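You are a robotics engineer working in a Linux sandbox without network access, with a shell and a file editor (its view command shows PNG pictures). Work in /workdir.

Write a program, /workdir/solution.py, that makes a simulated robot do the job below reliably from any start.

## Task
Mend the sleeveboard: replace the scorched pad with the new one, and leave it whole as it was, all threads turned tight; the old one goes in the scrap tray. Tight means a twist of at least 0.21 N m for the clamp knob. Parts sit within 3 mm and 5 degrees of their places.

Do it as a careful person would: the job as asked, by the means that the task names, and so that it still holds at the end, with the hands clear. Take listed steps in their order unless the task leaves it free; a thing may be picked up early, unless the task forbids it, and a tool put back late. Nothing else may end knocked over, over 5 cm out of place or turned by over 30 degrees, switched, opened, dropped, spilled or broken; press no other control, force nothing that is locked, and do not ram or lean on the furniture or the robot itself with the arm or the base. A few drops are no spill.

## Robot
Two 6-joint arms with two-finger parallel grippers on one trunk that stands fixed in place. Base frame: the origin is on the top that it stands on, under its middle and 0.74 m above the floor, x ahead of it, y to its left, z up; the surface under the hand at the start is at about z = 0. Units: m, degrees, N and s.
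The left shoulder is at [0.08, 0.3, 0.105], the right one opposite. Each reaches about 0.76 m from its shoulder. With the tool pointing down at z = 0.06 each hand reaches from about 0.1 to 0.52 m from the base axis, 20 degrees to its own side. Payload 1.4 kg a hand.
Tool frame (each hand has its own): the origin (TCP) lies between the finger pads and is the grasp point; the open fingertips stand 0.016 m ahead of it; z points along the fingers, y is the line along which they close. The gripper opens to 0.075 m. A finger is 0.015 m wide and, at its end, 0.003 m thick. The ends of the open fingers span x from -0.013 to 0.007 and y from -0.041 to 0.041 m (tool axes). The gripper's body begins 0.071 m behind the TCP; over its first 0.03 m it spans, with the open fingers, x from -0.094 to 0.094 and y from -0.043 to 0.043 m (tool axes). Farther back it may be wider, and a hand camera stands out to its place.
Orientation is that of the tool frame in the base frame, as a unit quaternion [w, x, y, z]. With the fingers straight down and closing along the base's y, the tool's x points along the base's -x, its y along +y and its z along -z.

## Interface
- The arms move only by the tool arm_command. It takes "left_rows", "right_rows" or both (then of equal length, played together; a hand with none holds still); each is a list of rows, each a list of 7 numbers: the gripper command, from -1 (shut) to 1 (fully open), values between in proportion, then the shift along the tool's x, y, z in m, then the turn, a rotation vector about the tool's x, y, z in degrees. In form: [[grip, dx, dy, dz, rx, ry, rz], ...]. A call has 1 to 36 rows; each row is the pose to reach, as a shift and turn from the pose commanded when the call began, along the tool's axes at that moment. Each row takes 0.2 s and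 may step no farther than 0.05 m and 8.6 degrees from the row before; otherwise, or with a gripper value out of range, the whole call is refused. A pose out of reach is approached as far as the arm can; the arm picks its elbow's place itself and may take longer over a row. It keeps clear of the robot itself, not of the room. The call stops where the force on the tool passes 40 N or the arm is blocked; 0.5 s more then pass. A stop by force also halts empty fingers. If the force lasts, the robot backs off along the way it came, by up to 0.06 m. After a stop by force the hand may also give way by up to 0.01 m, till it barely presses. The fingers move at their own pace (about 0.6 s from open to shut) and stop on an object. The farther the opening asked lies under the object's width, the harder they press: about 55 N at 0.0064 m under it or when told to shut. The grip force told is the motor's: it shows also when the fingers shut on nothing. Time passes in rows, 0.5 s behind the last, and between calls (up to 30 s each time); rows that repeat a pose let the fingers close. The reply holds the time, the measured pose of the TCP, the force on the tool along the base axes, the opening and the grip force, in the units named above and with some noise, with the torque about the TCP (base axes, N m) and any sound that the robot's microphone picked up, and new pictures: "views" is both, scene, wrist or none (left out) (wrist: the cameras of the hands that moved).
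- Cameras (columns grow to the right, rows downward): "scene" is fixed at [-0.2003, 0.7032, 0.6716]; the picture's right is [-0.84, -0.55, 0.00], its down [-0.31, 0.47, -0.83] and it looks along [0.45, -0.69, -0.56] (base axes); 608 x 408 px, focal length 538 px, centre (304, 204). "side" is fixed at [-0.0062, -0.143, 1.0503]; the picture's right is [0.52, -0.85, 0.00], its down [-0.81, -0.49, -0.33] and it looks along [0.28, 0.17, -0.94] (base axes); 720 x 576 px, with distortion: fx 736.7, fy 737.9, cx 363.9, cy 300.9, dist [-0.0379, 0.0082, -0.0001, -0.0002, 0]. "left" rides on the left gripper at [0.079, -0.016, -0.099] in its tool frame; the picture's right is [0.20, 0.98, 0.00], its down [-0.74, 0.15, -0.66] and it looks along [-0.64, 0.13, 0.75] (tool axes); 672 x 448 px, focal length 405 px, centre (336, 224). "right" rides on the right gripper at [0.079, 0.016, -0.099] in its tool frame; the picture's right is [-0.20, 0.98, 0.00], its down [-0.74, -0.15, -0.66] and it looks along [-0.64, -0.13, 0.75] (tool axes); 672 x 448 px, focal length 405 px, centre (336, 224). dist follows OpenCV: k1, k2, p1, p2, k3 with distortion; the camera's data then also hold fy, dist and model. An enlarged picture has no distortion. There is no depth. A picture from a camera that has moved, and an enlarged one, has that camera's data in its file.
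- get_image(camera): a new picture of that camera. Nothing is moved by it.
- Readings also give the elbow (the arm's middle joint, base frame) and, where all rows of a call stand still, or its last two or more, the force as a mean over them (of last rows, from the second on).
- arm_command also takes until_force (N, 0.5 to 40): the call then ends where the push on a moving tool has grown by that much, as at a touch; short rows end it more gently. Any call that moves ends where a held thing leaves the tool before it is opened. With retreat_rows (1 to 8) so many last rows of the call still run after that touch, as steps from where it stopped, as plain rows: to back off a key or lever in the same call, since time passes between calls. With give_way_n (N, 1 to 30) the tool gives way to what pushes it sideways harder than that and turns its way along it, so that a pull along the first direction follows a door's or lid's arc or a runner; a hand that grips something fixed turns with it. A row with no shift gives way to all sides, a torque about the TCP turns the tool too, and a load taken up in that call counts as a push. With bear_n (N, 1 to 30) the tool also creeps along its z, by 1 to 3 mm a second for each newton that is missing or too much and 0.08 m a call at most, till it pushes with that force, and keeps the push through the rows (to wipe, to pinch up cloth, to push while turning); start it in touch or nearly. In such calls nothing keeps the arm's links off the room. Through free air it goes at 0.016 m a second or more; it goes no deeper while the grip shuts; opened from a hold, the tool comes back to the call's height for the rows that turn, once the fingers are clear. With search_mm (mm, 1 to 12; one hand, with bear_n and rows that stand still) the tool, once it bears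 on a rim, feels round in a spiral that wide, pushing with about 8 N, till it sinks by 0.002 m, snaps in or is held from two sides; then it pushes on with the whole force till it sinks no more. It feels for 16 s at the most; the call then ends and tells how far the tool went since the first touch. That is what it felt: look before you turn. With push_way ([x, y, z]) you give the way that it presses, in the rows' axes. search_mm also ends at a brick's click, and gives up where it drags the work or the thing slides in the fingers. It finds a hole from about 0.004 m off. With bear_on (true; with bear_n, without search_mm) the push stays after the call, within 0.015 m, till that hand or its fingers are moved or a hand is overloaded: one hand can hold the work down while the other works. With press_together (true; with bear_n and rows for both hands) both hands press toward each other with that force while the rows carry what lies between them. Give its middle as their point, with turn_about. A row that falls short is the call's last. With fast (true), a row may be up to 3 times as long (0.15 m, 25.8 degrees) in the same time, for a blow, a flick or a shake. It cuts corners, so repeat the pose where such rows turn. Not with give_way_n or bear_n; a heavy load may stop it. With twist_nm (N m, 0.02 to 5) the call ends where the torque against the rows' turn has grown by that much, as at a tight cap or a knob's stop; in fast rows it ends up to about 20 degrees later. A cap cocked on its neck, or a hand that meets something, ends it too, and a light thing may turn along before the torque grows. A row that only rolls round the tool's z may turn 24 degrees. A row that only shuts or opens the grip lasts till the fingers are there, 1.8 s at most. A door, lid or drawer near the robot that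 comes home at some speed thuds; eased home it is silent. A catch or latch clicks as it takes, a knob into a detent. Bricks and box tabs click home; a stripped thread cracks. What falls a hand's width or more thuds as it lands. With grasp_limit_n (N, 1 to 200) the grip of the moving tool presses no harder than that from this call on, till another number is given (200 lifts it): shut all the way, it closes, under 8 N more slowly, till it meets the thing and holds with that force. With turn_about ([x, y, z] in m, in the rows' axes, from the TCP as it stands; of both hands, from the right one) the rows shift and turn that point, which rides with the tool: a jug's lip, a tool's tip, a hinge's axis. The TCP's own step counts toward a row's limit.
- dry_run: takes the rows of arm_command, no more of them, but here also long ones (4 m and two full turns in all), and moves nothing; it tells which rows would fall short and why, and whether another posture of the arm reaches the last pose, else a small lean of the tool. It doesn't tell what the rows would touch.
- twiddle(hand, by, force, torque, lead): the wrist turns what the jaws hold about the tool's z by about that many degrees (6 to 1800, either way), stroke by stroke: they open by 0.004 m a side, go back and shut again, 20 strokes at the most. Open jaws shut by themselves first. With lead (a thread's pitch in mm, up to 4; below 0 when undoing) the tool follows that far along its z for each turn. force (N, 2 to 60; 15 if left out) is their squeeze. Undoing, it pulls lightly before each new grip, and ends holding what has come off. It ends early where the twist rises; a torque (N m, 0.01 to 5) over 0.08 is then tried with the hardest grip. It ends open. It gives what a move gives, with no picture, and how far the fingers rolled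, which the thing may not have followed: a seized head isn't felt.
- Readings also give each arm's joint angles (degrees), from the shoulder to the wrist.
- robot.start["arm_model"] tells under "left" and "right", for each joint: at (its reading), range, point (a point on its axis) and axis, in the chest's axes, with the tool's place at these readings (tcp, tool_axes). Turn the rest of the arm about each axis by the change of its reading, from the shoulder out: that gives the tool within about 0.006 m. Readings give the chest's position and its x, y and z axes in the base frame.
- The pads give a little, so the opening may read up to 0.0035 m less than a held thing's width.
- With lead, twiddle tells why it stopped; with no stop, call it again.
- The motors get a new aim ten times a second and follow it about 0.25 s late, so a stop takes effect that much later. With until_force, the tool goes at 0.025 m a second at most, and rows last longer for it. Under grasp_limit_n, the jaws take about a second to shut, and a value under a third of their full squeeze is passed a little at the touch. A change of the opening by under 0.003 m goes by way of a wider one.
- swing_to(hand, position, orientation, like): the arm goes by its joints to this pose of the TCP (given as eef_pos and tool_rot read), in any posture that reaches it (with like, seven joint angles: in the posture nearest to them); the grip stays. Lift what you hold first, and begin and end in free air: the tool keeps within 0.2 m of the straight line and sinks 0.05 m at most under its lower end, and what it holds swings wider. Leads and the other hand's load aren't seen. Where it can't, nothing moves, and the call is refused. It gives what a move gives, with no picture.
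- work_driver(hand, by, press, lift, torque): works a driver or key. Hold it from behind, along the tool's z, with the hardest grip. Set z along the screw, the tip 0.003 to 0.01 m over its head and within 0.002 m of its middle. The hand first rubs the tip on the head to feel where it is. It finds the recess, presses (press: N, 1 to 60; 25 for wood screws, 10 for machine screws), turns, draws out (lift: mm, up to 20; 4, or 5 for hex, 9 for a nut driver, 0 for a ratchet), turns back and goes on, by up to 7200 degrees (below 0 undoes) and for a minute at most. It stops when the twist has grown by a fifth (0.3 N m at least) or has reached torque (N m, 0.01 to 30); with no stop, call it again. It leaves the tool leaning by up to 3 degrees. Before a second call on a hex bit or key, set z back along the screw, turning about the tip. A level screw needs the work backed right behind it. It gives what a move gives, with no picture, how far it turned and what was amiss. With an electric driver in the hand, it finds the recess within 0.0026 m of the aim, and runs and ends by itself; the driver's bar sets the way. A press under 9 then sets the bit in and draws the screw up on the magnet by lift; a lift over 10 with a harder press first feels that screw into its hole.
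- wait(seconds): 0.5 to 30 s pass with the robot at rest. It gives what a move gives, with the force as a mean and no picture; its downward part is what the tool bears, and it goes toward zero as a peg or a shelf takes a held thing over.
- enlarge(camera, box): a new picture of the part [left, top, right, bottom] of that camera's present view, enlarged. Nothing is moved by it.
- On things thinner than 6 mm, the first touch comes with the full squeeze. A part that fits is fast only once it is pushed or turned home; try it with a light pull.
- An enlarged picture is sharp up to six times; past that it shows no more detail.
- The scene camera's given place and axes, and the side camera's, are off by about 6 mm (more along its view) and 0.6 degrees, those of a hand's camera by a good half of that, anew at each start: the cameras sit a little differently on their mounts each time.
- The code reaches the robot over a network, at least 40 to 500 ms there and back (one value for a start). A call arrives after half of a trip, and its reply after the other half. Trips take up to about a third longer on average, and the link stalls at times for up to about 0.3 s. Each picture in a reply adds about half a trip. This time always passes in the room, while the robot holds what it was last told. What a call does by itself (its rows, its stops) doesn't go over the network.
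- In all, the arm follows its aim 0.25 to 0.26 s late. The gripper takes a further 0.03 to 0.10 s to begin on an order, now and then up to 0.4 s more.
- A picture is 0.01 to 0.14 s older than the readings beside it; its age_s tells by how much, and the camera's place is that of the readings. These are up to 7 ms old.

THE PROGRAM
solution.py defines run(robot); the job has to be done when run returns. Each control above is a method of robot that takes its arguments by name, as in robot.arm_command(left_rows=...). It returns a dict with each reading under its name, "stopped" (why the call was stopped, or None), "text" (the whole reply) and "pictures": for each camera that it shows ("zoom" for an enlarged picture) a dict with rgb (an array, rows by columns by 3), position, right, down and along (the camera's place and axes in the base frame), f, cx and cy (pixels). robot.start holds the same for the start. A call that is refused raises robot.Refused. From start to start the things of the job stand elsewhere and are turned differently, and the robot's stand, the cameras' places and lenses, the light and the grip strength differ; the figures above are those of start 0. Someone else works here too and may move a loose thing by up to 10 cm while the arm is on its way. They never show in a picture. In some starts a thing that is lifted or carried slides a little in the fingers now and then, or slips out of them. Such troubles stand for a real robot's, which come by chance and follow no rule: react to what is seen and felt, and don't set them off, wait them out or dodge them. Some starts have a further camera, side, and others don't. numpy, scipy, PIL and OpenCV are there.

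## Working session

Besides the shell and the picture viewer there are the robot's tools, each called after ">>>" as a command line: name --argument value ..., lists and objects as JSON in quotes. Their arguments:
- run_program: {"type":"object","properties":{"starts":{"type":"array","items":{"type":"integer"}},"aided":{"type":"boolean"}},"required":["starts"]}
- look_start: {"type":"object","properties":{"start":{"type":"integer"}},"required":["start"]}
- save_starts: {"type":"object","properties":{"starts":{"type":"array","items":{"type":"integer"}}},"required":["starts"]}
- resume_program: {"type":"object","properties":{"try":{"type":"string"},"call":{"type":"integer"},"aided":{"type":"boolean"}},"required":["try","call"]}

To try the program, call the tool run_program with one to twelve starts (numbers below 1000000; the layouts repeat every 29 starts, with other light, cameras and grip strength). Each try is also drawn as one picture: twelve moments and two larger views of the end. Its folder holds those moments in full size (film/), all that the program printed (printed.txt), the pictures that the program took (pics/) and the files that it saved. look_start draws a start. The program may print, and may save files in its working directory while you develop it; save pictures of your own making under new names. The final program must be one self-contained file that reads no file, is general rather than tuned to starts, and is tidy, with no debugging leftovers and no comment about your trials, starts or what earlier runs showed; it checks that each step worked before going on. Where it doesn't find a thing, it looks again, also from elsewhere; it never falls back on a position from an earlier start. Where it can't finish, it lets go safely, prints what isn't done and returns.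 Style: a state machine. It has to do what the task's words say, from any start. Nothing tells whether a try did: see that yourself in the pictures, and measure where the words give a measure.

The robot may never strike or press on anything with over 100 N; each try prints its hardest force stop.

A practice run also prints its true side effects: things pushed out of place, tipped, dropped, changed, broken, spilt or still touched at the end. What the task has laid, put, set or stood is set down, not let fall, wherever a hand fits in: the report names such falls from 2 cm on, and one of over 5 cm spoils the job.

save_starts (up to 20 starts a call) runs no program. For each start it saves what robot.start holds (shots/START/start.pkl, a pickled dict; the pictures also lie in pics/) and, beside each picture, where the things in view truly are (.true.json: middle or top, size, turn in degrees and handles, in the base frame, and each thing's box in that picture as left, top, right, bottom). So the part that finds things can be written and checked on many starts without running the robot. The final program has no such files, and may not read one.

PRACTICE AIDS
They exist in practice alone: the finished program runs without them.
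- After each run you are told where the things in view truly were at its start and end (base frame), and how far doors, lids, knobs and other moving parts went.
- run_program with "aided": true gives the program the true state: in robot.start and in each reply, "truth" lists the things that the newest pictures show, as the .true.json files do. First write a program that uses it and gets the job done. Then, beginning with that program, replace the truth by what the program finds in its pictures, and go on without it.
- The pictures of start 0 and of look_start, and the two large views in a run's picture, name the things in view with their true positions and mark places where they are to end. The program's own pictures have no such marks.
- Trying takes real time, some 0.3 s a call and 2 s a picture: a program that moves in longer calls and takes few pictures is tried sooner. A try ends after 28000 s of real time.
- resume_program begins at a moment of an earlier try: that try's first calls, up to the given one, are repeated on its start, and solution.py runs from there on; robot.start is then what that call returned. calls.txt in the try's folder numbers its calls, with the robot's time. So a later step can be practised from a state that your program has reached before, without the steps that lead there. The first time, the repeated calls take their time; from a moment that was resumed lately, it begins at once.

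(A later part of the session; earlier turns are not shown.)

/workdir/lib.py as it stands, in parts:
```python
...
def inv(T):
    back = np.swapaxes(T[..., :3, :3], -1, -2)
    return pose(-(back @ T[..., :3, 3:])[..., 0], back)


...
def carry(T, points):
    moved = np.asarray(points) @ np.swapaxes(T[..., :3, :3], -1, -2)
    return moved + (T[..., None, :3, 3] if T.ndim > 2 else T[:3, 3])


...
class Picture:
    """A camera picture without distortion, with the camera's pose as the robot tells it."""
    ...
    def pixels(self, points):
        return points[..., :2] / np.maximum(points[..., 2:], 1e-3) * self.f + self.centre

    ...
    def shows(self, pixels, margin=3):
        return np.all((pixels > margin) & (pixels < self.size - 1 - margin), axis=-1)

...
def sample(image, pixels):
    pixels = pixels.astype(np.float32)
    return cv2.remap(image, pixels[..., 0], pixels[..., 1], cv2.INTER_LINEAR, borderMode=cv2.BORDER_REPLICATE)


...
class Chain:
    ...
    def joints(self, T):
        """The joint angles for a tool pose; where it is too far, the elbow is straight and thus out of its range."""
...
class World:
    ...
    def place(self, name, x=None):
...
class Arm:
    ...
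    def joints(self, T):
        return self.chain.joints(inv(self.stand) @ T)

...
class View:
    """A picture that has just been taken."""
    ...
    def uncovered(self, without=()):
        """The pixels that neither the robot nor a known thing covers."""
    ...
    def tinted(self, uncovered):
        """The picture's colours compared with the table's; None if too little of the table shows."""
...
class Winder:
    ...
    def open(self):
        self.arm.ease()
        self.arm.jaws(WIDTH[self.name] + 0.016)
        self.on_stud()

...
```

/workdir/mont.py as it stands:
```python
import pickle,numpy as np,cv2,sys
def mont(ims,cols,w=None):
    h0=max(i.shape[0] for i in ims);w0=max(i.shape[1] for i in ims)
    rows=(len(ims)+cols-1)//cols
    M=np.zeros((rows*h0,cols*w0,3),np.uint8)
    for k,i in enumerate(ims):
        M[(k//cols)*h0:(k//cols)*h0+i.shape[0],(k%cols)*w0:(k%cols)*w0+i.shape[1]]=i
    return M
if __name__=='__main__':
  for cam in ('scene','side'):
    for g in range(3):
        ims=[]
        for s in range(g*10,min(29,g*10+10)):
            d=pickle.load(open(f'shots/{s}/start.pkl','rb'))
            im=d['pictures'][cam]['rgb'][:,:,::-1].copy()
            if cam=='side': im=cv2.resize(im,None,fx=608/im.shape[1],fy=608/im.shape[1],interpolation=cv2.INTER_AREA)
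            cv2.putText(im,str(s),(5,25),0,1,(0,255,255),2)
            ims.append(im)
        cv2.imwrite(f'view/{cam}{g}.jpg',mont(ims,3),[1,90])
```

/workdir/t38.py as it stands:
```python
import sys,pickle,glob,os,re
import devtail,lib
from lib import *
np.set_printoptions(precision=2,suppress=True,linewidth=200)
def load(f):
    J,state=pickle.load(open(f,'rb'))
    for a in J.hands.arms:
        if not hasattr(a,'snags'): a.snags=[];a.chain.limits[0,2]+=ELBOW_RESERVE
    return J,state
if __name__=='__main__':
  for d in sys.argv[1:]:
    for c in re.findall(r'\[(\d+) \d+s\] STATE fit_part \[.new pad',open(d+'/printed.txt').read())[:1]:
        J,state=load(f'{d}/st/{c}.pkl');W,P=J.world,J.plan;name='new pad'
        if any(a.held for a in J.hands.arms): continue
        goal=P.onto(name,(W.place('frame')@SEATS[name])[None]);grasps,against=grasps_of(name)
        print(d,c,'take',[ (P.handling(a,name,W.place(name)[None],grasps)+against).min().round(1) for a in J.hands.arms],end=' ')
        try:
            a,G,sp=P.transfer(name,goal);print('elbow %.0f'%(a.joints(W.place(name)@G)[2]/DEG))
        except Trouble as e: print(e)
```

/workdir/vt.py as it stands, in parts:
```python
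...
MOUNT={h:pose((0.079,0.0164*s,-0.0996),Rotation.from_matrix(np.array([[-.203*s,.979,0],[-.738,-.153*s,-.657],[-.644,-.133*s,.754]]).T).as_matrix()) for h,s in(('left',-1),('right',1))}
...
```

```bash
cd /workdir; cat src/20_vision.py; cat ov.py; ls runs/026_start102/pics | sed -n '1,2000p' | grep png | awk 'NR>60 && NR<110' | tr '\n' ' '
```

```text
# ---------------------------------------------------------------- fitting shapes to pictures

SCATTER = np.array([0.3, 0.07, 0.08])


def paint_contrasts():
    """For each pair of paints, the colour weights that give 1 across an edge between them; 0 if they look alike."""
    colours = np.array(list(PAINTS.values()))
    weights = np.zeros((len(colours), len(colours), 3))
    for i, inner in enumerate(colours):
        for j, outer in enumerate(colours):
            shiny = "metal" in (PAINT_NAMES[i], PAINT_NAMES[j])
            step = (outer - inner) / SCATTER * (0.6 if shiny else 1, 1, 1)
            if np.linalg.norm(step) > 1.95:
                weights[i, j] = step / SCATTER / (step @ ((outer - inner) / SCATTER))
    return weights


CONTRAST = paint_contrasts()
ANY_CONTRAST = np.array([2.5, 3.0, 3.0])


class Picture:
    """A camera picture without distortion, with the camera's pose as the robot tells it."""

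    def __init__(self, data):
        rgb = np.ascontiguousarray(data["rgb"])
        self.f, self.centre = float(data["f"]), np.array([data["cx"], data["cy"]]) - 0.5
        if data.get("dist") is not None:
            lens = lambda fy: np.array([[self.f, 0, self.centre[0]], [0, fy, self.centre[1]], [0, 0, 1]])
            rgb = cv2.undistort(rgb, lens(data.get("fy", self.f)), np.asarray(data["dist"], float), None, lens(self.f))
        axes = Rotation.from_matrix(np.array([data[k] for k in ("right", "down", "along")]).T).as_matrix()
        self.told = pose(data["position"], axes)
        self.rgb = rgb.astype(np.float32)
        self.size = np.array(rgb.shape[1::-1])
        logs = np.log(self.rgb + 0.1 * np.percentile(self.rgb, 75) + 2)
        self.colour = np.dstack([logs.mean(2), logs[..., 0] - logs[..., 1], logs[..., 2] - logs[..., 1]]).astype(np.float32)

    def pixels(self, points):
        return points[..., :2] / np.maximum(points[..., 2:], 1e-3) * self.f + self.centre

    def rays(self, pixels):
        return np.concatenate([(pixels - self.centre) / self.f, np.ones_like(pixels[..., :1])], -1)

    def shows(self, pixels, margin=3):
        return np.all((pixels > margin) & (pixels < self.size - 1 - margin), axis=-1)

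    def slopes(self, blur):
        """The colour's steps along the columns and the rows, after blurring."""
        soft = cv2.GaussianBlur(self.colour, (0, 0), blur)
        return [cv2.Sobel(soft, -1, dx, 1 - dx, scale=blur * 2.5 / 8) for dx in (1, 0)]


def sample(image, pixels):
    pixels = pixels.astype(np.float32)
    return cv2.remap(image, pixels[..., 0], pixels[..., 1], cv2.INTER_LINEAR, borderMode=cv2.BORDER_REPLICATE)


def cast(rays, scene):
    """What each ray from the camera meets first: depth, thing, solid and paint. The scene lists (shape, pose)."""
    depth = np.full(len(rays), np.inf)
    hit = np.tile([-1, -1, 0], (len(rays), 1))
    for thing, (shape, T) in enumerate(scene):
        eye, way = inv(T)[:3, 3], rays @ T[:3, :3]
        for solid, planes in enumerate(shape.planes):
            rate = way @ planes[:, :3].T
            t = -(planes[:, :3] @ eye + planes[:, 3]) / np.where(np.abs(rate) < 1e-12, 1e-12, rate)
            enter, leave = np.where(rate < 0, t, 0).max(1), np.where(rate >= 0, t, np.inf).min(1)
            first = (enter < leave) & (enter < depth) & (enter > 0)
            depth[first], hit[first] = enter[first], (thing, solid, shape.paints[solid])
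    return depth, hit[:, 0], hit[:, 1], hit[:, 2]


class Edges:
    """The edge points of a shape that a picture should show, and how they move with a twist of the shape."""

    def __init__(self, picture, shape, T, others, margin=4.0):
        rows = shape.edges
        points, along = carry(T, rows[:, :3]), rows[:, 3:6] @ T[:3, :3].T
        pixels = picture.pixels(points)
        keep = picture.shows(pixels) & (points[:, 2] > 0.03)
        rows, points, along, pixels = rows[keep], points[keep], along[keep], pixels[keep]
        across = unit(np.cross(points, along))
        normal = unit(across[:, :2])
        n, own, kind = len(rows), rows[:, 6].astype(int), rows[:, 7]
        probes = pixels + np.array([-1.5, 1.5, -margin, margin])[:, None, None] * normal
        depth, thing, solid, paint = (a.reshape(4, n) for a in cast(picture.rays(probes.reshape(-1, 2)), [(shape, T), *others]))
        mine = (thing == 0) & (solid == own)
        inner = np.array(shape.paints)[own]
        outer = np.where(mine[0], paint[1], paint[0])
        hidden = ((depth < points[:, 2] - 0.004 - 2 * margin * points[:, 2] / picture.f) & ~mine).any(0)
        outline = (mine[0] != mine[1]) & (outer != inner) | (mine[0] != mine[1]) & (inner == PAINT_NAMES.index("metal"))
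        within = mine[0] & mine[1] & (kind != OUTLINE) & (points @ T[:3, 2] < 0)
        keep = ~hidden & (outline & (kind != MARK) | within)
        normal = normal * np.where(mine[0], 1, -1)[:, None]
        upright = np.abs(across @ T[:3, 2])
        bevel = rows[:, 8] * (upright + np.sqrt(np.maximum(0, 1 - upright ** 2)) - 1) * picture.f / points[:, 2]
        weights = np.where(outline[:, None], CONTRAST[inner, outer], 0)
        self.pixels, self.normal = (pixels - bevel[:, None] * normal)[keep], normal[keep]
        self.weights, self.rows, points = weights[keep], rows[keep], points[keep]
        self.signed = self.weights.any(1)
        self.n = len(points)
        lens = np.zeros((self.n, 2, 3))
        lens[:, 0, 0] = lens[:, 1, 1] = 1
        lens[:, :, 2] = -points[:, :2] / points[:, 2:]
        shift = lens @ T[:3, :3] * (picture.f / points[:, 2])[:, None, None]
        self.flow = np.concatenate([shift, np.cross(self.rows[:, None, :3], shift)], 2)
        self.rate = np.einsum("ni,nij->nj", self.normal, self.flow)

    def response(self, steps):
        """How much the colour steps (point, try, colour) look like the expected edges; about 1 for a full one."""
        return np.where(self.signed[:, None], np.maximum(0, np.einsum("ntc,nc->nt", steps, self.weights)),
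                        np.linalg.norm(steps * ANY_CONTRAST, axis=2))

    def rate_twists(self, slopes, twists):
        pixels = self.pixels[:, None] + np.swapaxes(self.flow @ twists.T, 1, 2)
        steps = sum(sample(slopes[k], pixels) * self.normal[:, None, None, k] for k in (0, 1))
        return saturate(self.response(steps), 0.4).mean(0)

    def candidates(self, picture, reach):
        """Edges in the picture along each point's normal: their offsets in pixels and their strengths."""
        offsets = np.arange(-reach - 3, reach + 3.1, 0.5)
        side = self.normal[:, ::-1] * (1, -1)
        lines = self.pixels[:, None] + offsets[:, None] * self.normal[:, None]
        kernel = np.arange(-7, 8) * np.exp(-0.5 * (np.arange(-7, 8) / 2.0) ** 2)
        kernel = (kernel / kernel[8:].sum()).astype(np.float32)[None]

        def steps(image):
            profile = sum(sample(image, lines + k * side[:, None]) for k in (-1.2, 0, 1.2)) / 3
            return cv2.filter2D(profile, -1, kernel, borderType=cv2.BORDER_REPLICATE)

        response = self.response(steps(picture.colour))
        mid = response[:, 1:-1]
        peak = (mid > response[:, :-2]) & (mid >= response[:, 2:]) & (np.abs(offsets[1:-1]) <= reach)
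        best = np.argsort(-(mid * peak), axis=1)[:, :4]
        strength = np.take_along_axis(mid * peak, best, 1)
        plain = np.linalg.norm(steps(picture.rgb), axis=2)
        window = np.clip(best[..., None] + 1 + np.arange(-3, 4), 0, len(offsets) - 1)
        mass = np.take_along_axis(plain[:, None], window, 2) ** 4 + 1e-9
        where = (offsets[window] * mass).sum(2) / mass.sum(2)
        return where, saturate(strength, 0.25) * (0.3 + 0.7 * strength / (strength[:, :1] + 1e-9))


def saturate(response, half):
    return response ** 2 / (response ** 2 + half ** 2)


class Fit:
    """A pose in the camera's frame, the information that the picture gave on it, and the share of edges found."""

    def __init__(self, T, information=None, pull=None, share=0.0, n=0):
        self.T, self.information, self.pull, self.share, self.n = T, information, pull, share, n


def refine(picture, shape, T, guess, cov, others, schedule):
    """Draws the shape to the nearest edges, more narrowly from round to round."""
    prior = np.linalg.inv(cov)
    for widths in schedule:
        edges = Edges(picture, shape, T, others)
        if edges.n < 12:
            return Fit(T)
        where, strength = edges.candidates(picture, 2.5 * widths[0] + 1)
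        trust = min(1.0, 60 / edges.n)
        away, step = untwist(inv(guess) @ T), np.zeros(6)
        for width in np.repeat(widths, 3):
            miss = where - (edges.rate @ step)[:, None]
            like = strength * np.exp(-0.5 * (miss / width) ** 2)
            weight = like / (like.sum(1, keepdims=True) + 0.15)
            scale = trust / max(0.6, 0.6 * width) ** 2
            information = scale * (edges.rate.T * weight.sum(1)) @ edges.rate
            pull = scale * edges.rate.T @ (weight * where).sum(1)
            step = np.linalg.solve(information + prior, pull - prior @ away)
        T = T @ twist(step)
    miss = where - (edges.rate @ step)[:, None]
    share = np.minimum(1, 1.5 * strength * np.exp(-0.5 * (miss / 1.2) ** 2)).max(1).mean()
    return Fit(T, information, pull - information @ step, share, edges.n)


def fit_shape(picture, shape, guess, cov, others=()):
    """The pose of a shape near a guess with that covariance: a random search, then the best tries are refined."""
    edges = Edges(picture, shape, guess, others, margin=8.0)
    if edges.n < 12:
        return Fit(guess)
    random = np.random.default_rng(0)
    root = np.linalg.cholesky(cov)
    doubt = np.sqrt(np.mean(np.sum((edges.rate @ root) ** 2, axis=1)))
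    starts = [np.zeros(6)]
    if doubt > 1.5:
        tries = random.normal(size=(int(np.clip(30 * doubt ** 2, 300, 3000)), 6)) * 1.3
        for blur in (np.clip(doubt / 4, 2, 5), 2.5, 1.5):
            score = edges.rate_twists(picture.slopes(blur), tries @ root.T) - 0.002 * (tries ** 2).sum(1)
            best = tries[np.argsort(-score)[:40]]
            nudge = np.linalg.inv(np.eye(6) + (edges.rate @ root).T @ (edges.rate @ root) / edges.n / (0.7 * blur) ** 2)
            tries = np.vstack([best, np.repeat(best, 20, 0) + random.normal(size=(800, 6)) @ np.linalg.cholesky(nudge).T * 0.6])
        starts = []
        for v in best @ root.T:
            if len(starts) < 3 and all(np.sqrt(np.mean((edges.rate @ (v - s)) ** 2)) > 3 for s in starts):
                starts.append(v)
    fits = [refine(picture, shape, guess @ twist(v), guess, cov, others, [(3, 2), (2, 1.3), (1.3, 0.9)]) for v in starts]
    strain = lambda fit: np.sum(np.linalg.solve(root, untwist(inv(guess) @ fit.T)) ** 2)
    return max(fits, key=lambda fit: fit.share * min(1, fit.n / edges.n) ** 0.5 - 0.003 * strain(fit))
# ov.py RUN STATE PIC : model of a pickled state drawn on a picture
import pickle,cv2,numpy as np,vt,sys
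from devtail import *
run,st,p=sys.argv[1:4]
pic=vt.load('runs/%s/pics/%s'%(run,p));side=p.split('_')[1]
im=np.ascontiguousarray(pic.rgb[:,:,::-1].astype(np.uint8))
J,state=pickle.load(open('runs/%s/st/%s.pkl'%(run,st),'rb'));W=J.world
back=inv(W.place(side+' camera'))
for n,c in zip(W.things(),[(0,255,0),(0,255,255),(255,0,255),(0,0,255),(255,255,0),(255,0,0),(255,128,0)]):
    others=[(BODIES[m],back@W.place(m)) for m in W.things() if m!=n]+([(fingers_shape(W.arms[side].opening),inv(W.local(side+' camera')))] if side in W.arms else [])
    e=Edges(pic,SHAPES[n],back@W.place(n),others)
    for q in e.pixels: cv2.circle(im,tuple(int(v*16) for v in q),12,c,-1,16,4)
cv2.imwrite('view/a.jpg',cv2.resize(im,None,fx=1.4,fy=1.4),[1,92])
1102_side.png 1105_left.png 1107_scene.png 1108_side.png 1110_left.png 1113_left.png 1114_scene.png 1115_side.png 1118_left.png 1120_scene.png 1121_side.png 1123_left.png 1126_left.png 1127_scene.png 1128_side.png 1131_left.png 1133_scene.png 1134_side.png 1136_left.png 1139_left.png 1140_scene.png 1141_side.png 1144_left.png 1146_scene.png 1147_side.png 1149_left.png 114_left.png 1152_left.png 1153_scene.png 1154_side.png 1158_left.png 1162_scene.png 1163_side.png 1165_right.png 1169_left.png 1170_scene.png 1171_side.png 1174_left.png 1176_scene.png 1177_side.png 1179_left.png 1182_left.png 1183_scene.png 1184_side.png 1187_left.png 1191_scene.png 1192_side.png 1194_right.png 1198_left.png 
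```

```bash
cd /workdir; ls runs/026_start102/pics | grep png | sort -n | awk -F_ '$1>280 && $1<420' | tr '\n' ' '; cat pv.py; sed -n 315,330p runs/026_start102/calls.txt | cut -c1-80
```

```text
291_left.png 300_left.png 308_left.png 312_left.png 326_left.png 337_right.png 355_right.png 362_scene.png 363_side.png 368_left.png 369_scene.png 370_side.png 373_left.png 375_scene.png 376_side.png 378_left.png 381_left.png 382_scene.png 383_side.png 386_left.png 391_scene.png 392_side.png 394_right.png 398_left.png 399_scene.png 400_side.png 402_scene.png 403_side.png 405_left.png 408_left.png 409_scene.png 410_side.png 413_left.png 418_scene.png 419_side.png import sys,glob,cv2,os
from mont import mont
# usage: pv.py rundir first last [cols] [scale] [filter]
run=sorted(glob.glob('runs/*'+sys.argv[1]+'*'))[-1]; a,b=int(sys.argv[2]),int(sys.argv[3]); cols=int(sys.argv[4]) if len(sys.argv)>4 else 2
sc=float(sys.argv[5]) if len(sys.argv)>5 else 1; fl=sys.argv[6] if len(sys.argv)>6 else ''
ims=[]
for f in sorted(glob.glob(run+'/pics/*.png')):
    n=os.path.basename(f)
    if a<=int(n.split('_')[0])<=b and fl in n and int(n.split('_')[0])>0:
        im=cv2.imread(f); im=cv2.resize(im,None,fx=sc*672/im.shape[1],fy=sc*672/im.shape[1],interpolation=cv2.INTER_AREA); cv2.putText(im,n[:-4],(4,16),0,.5,(0,255,255),1); ims.append(im)
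print(run,len(ims)); cv2.imwrite('view/a.jpg',mont(ims,cols),[1,92])
315 773.6 s wait
316 773.7 s get_image
317 778.3 s arm_command
318 779.4 s wait
319 780.3 s arm_command
320 781.4 s wait
321 782.2 s arm_command
322 783.6 s arm_command
323 783.8 s get_image
324 784.0 s get_image
325 794.2 s arm_command
326 795.4 s arm_command
327 799.1 s arm_command
328 800.2 s wait
329 800.3 s get_image
330 800.5 s get_image
```

```bash
cd /workdir; python3 - <<'EOF'
import cv2
from mont import mont
d='runs/026_start102/pics/'
ims=[cv2.resize(cv2.imread(d+n+'.png'),(672,448)) for n in ('362_scene','363_side','368_left','386_left')]
cv2.imwrite('view/a.jpg',mont(ims,2),[1,92])
EOF
cat vt.py
```

```text
from lib import *
import json,time,pickle
from mont import mont
def load(p):
    c=json.load(open(p+'.json')); c['rgb']=cv2.imread(p+'.png')[:,:,::-1]; return Picture(c)
def draw(pic,fits,guess=None,tag=''):
    im=np.ascontiguousarray(pic.rgb[:,:,::-1].astype(np.uint8))
    if guess is not None:
        for p in guess: cv2.circle(im,tuple(int(v*16) for v in p),8,(255,0,255),-1,16,4)
    for f in fits:
        if f.n==0: continue
        e=Edges(pic,f.shape,f.T,f.others)
        if e.n<1: continue
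        w,st=e.candidates(pic,4);good=(np.abs(w)<1.2)&(st>.3)
        for p,g in zip(e.pixels,good.any(1)): cv2.circle(im,tuple(int(v*16) for v in p),16,(0,255,0) if g else (0,0,255),-1,16,4)
    cv2.putText(im,tag+' '+' '.join('%.2f/%d'%(f.share,f.n) for f in fits),(4,16),0,.55,(0,255,255),1)
    return im
MOUNT={h:pose((0.079,0.0164*s,-0.0996),Rotation.from_matrix(np.array([[-.203*s,.979,0],[-.738,-.153*s,-.657],[-.644,-.133*s,.754]]).T).as_matrix()) for h,s in(('left',-1),('right',1))}
def union(parts):
    S=Shape()
    for sh,T in parts:
        e=sh.edges.copy();e[:,:3]=carry(T,e[:,:3]);e[:,3:6]=e[:,3:6]@T[:3,:3].T;e[:,6]+=len(S.planes)
        S.edges=np.vstack([S.edges,e]);S.paints+=sh.paints
        for pl in sh.planes:
            n=pl[:,:3]@T[:3,:3].T;S.planes.append(np.c_[n,pl[:,3]-n@T[:3,3]])
    return S
FULL=union([(SHAPES['frame'],np.eye(4)),(SHAPES['old pad'],flat(.1,0,.085)),(SHAPES['plate'],flat(.1,0,.101)),(SHAPES['first knob'],flat(.07,0,.113)),(SHAPES['first knob'],flat(.13,0,.113))])
def camcov(T,sh,tu):
    A=adjoint(inv(T)@pose((0,0,.125)));return A@spread(sh,tu)@A.T
```

View /workdir/view/a.jpg

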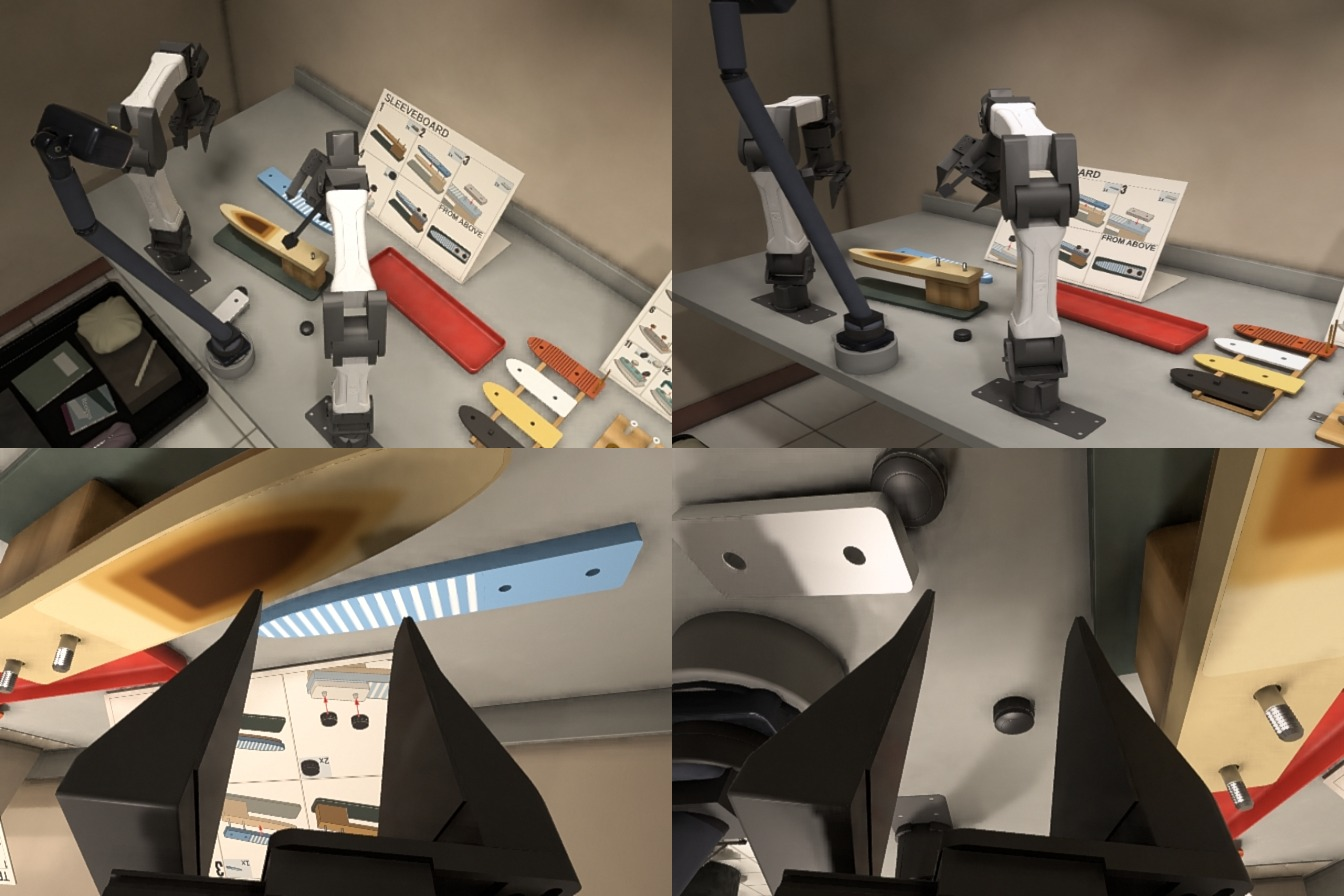

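```bash
cd /workdir; cat > t39.py <<'EOF'
import re,glob,collections
# slides of held things: a track whose loosened fit won (second share clearly higher)
for f in sorted(glob.glob('runs/02[26]_*/printed.txt')+glob.glob('runs/018_*/printed.txt')):
    ev=[]
    for l in open(f):
        m=re.match(r'\[(\d+) \d+s\]\s+track (left|right) (old pad|new pad|plate|first knob|second knob) True ([\d.]+)/\d+ ([\d.]+)/\d+.*moved ([\d.]+)mm ([\d.]+)deg',l)
        if m and float(m[5])>float(m[4])+.1 and (float(m[6])>2.5 or float(m[7])>2.5): ev.append('%s@%s %smm %sd'%(m[3].replace(' ','')[:6],m[1],m[6],m[7]))
    if ev: print(f[5:17],len(ev),'; '.join(ev[:6]))
EOF
python3 t39.py
```

```text
018_start102 1 newpad@430 6.3mm 3.5d
018_start105 2 newpad@375 6.0mm 7.3d; plate@469 7.5mm 0.3d
018_start88/ 5 newpad@409 2.9mm 4.6d; newpad@428 1.7mm 2.7d; newpad@499 2.5mm 3.8d; newpad@646 2.3mm 3.7d; plate@909 4.6mm 0.2d
018_start95/ 1 plate@294 5.5mm 3.0d
018_start98/ 11 plate@309 5.5mm 3.3d; newpad@393 2.5mm 6.5d; newpad@477 1.7mm 2.8d; newpad@497 4.0mm 6.8d; newpad@526 1.8mm 2.9d; newpad@600 2.0mm 4.9d
022_start107 1 plate@323 3.6mm 2.6d
022_start108 4 plate@829 11.1mm 2.5d; firstk@1400 15.4mm 1.6d; firstk@1751 14.5mm 1.8d; plate@3838 25.9mm 3.9d
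022_start110 1 firstk@505 6.2mm 0.7d
022_start121 3 oldpad@350 1.1mm 2.9d; newpad@405 4.3mm 7.8d; newpad@482 1.5mm 2.9d
022_start130 2 plate@486 5.4mm 2.1d; oldpad@807 5.0mm 0.3d
026_start102 3 plate@344 29.1mm 13.6d; newpad@982 1.2mm 3.8d; plate@1160 30.6mm 10.4d
026_start108 1 plate@313 5.5mm 1.9d
026_start204 1 newpad@408 0.8mm 2.8d
026_start211 1 plate@305 4.7mm 2.0d
026_start88/ 1 newpad@409 1.0mm 3.7d
026_start98/ 2 newpad@476 1.4mm 3.1d; newpad@589 1.9mm 4.4d
```

```bash
cd /workdir; cat > t40.py <<'EOF'
# chroma of the plate's top against the table, from overview/wrist pictures taken while it lay on the table
import glob,re,json,os
from t38 import *
import vt
def views_of(J,run,names):
    out=[]
    for n in names:
        c=json.load(open(f'{run}/pics/{n}.json'));c['rgb']=cv2.imread(f'{run}/pics/{n}.png')[:,:,::-1];cam=n.split('_')[1]
        if cam in J.world.arms:
            a=J.world.arms[cam];a.q=a.chain.joints(Picture(c).told@inv(vt.MOUNT[cam]))
        out.append(View(J.world,cam,c))
    return out
if __name__=='__main__':
  for run in sorted(glob.glob('runs/026_*'))+sorted(glob.glob('runs/022_*')):
    txt=open(run+'/printed.txt').read();c=re.findall(r'\[(\d+) \d+s\] STATE scrap_part',txt)
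    if not c: continue
    J,_=load(f'{run}/st/{c[0]}.pkl');W=J.world;o=[]
    pics=sorted((os.path.basename(p)[:-4] for p in glob.glob(run+'/pics/*.png')),key=lambda n:int(n.split('_')[0]))
    for n in [n for n in pics if int(c[0])*1.0<int(n.split('_')[0])<int(c[0])*1.1+130]:
        v,=views_of(J,run,[n]);pts=carry(inv(W.place(v.camera))@W.place('plate'),[(x,y,.012) for x in(-.045,-.015,0,.015,.045) for y in(-.014,0,.014)])
        px=v.picture.pixels(pts);ok=v.picture.shows(px)&(pts[:,2]>.03)&(sample(v.uncovered(['plate']),px[None])[0]>.9)
        col=v.tinted(v.uncovered())
        if ok.sum()>8 and col is not None: o.append('%s %s'%(n.split('_')[1][:2],np.median(sample(col,px[None])[0][ok],0)))
    print(run[5:],*o[:5])
EOF
OMP_NUM_THREADS=1 python3 t40.py
```

```text
026_start102
026_start108 ri [ 0.04 -0.    0.  ] ri [ 0.08 -0.    0.  ] ri [ 0.08 -0.    0.  ] ri [ 0.37 -0.03  0.05] ri [ 0.34 -0.    0.03]
026_start115 le [-0.34  0.01 -0.  ] le [-0.12  0.01  0.01] le [-0.02  0.01  0.02] le [-0.02  0.01  0.02] sc [-0.16  0.02  0.01]
026_start201 ri [-0.23  0.    0.02] ri [-0.12  0.01  0.01] sc [ 0.    0.02 -0.01] si [ 0.06  0.02 -0.  ] ri [-0.15  0.02 -0.  ]
026_start204 ri [-0.01 -0.   -0.  ] ri [-0.02 -0.    0.  ] ri [ 0.77 -0.01  0.04] ri [ 0.72 -0.    0.04] sc [0.13 0.   0.03]
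026_start207 ri [ 0.05 -0.    0.  ] ri [-0.62  0.02  0.  ] ri [0.35 0.   0.03] ri [0.27 0.01 0.03] sc [-0.04  0.02 -0.01]
026_start211 le [-0.15 -0.    0.03] le [-0.08  0.01  0.02] le [-0.19  0.02  0.01] le [-0.19  0.02  0.01] sc [0.06 0.   0.02]
026_start233 ri [-0.75  0.02  0.01] ri [-0.56  0.03 -0.02] sc [0.02 0.01 0.02] si [-0.08  0.04 -0.03] ri [-0.57  0.03 -0.03]
026_start240 le [-0.19  0.01  0.03] le [-0.06  0.01  0.02] le [-0.11  0.03 -0.01] le [-0.12  0.03 -0.01] si [-0.13  0.03  0.01]
026_start88 ri [-0.74  0.01  0.  ] ri [-0.57  0.03 -0.01] sc [ 0.19 -0.    0.03] si [-0.18  0.02  0.01] ri [-0.54  0.03 -0.01]
026_start94 ri [-0.6   0.03 -0.01] ri [-0.51  0.06 -0.06] sc [0.02 0.01 0.01] ri [-0.96 -0.2   0.15] ri [-0.97 -0.19  0.16]
026_start98 ri [ 0.07 -0.    0.01] ri [ 0.07 -0.    0.  ] ri [-0.67  0.02  0.  ] ri [-0.48  0.03 -0.02] ri [0.06 0.01 0.02]
022_start106 ri [-0.73  0.02 -0.01] ri [-0.61  0.03 -0.01] sc [0.02 0.01 0.02]
022_start107 ri [-0.15  0.    0.02] ri [-0.16  0.01  0.01] sc [-0.12  0.01  0.01] si [-0.26  0.06 -0.02] le [-0.89 -0.15  0.1 ]
022_start108 ri [-0.3   0.01  0.02] ri [-0.18  0.02  0.01] sc [0.01 0.02 0.02] si [-0.37  0.1  -0.02] le [-1.4  -0.13  0.1 ]
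022_start110 le [-0.09  0.01  0.02] le [0.   0.01 0.01] sc [-0.25  0.02  0.01] si [ 0.04  0.04 -0.01] le [0.03 0.01 0.02]
022_start111 ri [-0.21  0.    0.02] ri [-0.19  0.01  0.01] le [0.06 0.01 0.02] le [-0.87  0.06 -0.02] le [-0.06  0.01  0.  ]
022_start112 ri [-0.02  0.01  0.  ] ri [0.01 0.   0.02] sc [0.03 0.01 0.02] le [0.13 0.   0.02] le [0.13 0.   0.03]
022_start113 ri [0.05 0.   0.  ] ri [ 0.07 -0.    0.  ] ri [0.12 0.   0.03] ri [0.29 0.   0.03] si [ 0.03  0.03 -0.01]
022_start114 ri [0.11 0.   0.03] ri [0.36 0.   0.02] si [-0.06  0.01  0.01] si [-0.24  0.02  0.  ] si [-0.24  0.02  0.  ]
022_start115 le [-0.27  0.01  0.02] le [-0.31  0.02  0.01] sc [-0.23  0.02  0.01] le [-0.35  0.02  0.  ] le [-0.38  0.01  0.02]
022_start118 ri [-0.17  0.    0.02] ri [-0.01  0.01  0.02] le [-0.19  0.02 -0.  ] le [-0.18  0.02 -0.01] le [-0.07  0.02 -0.  ]
022_start121 ri [-0.08  0.    0.02] ri [0.01 0.01 0.01] sc [-0.03  0.03  0.  ] le [-0.38  0.09 -0.06] le [-0.38  0.11 -0.07]
022_start130 ri [-0.06  0.   -0.  ] ri [ 0.01 -0.   -0.  ] ri [ 0.06 -0.    0.  ] ri [ 0.09 -0.    0.02] ri [0.07 0.01 0.02]
```

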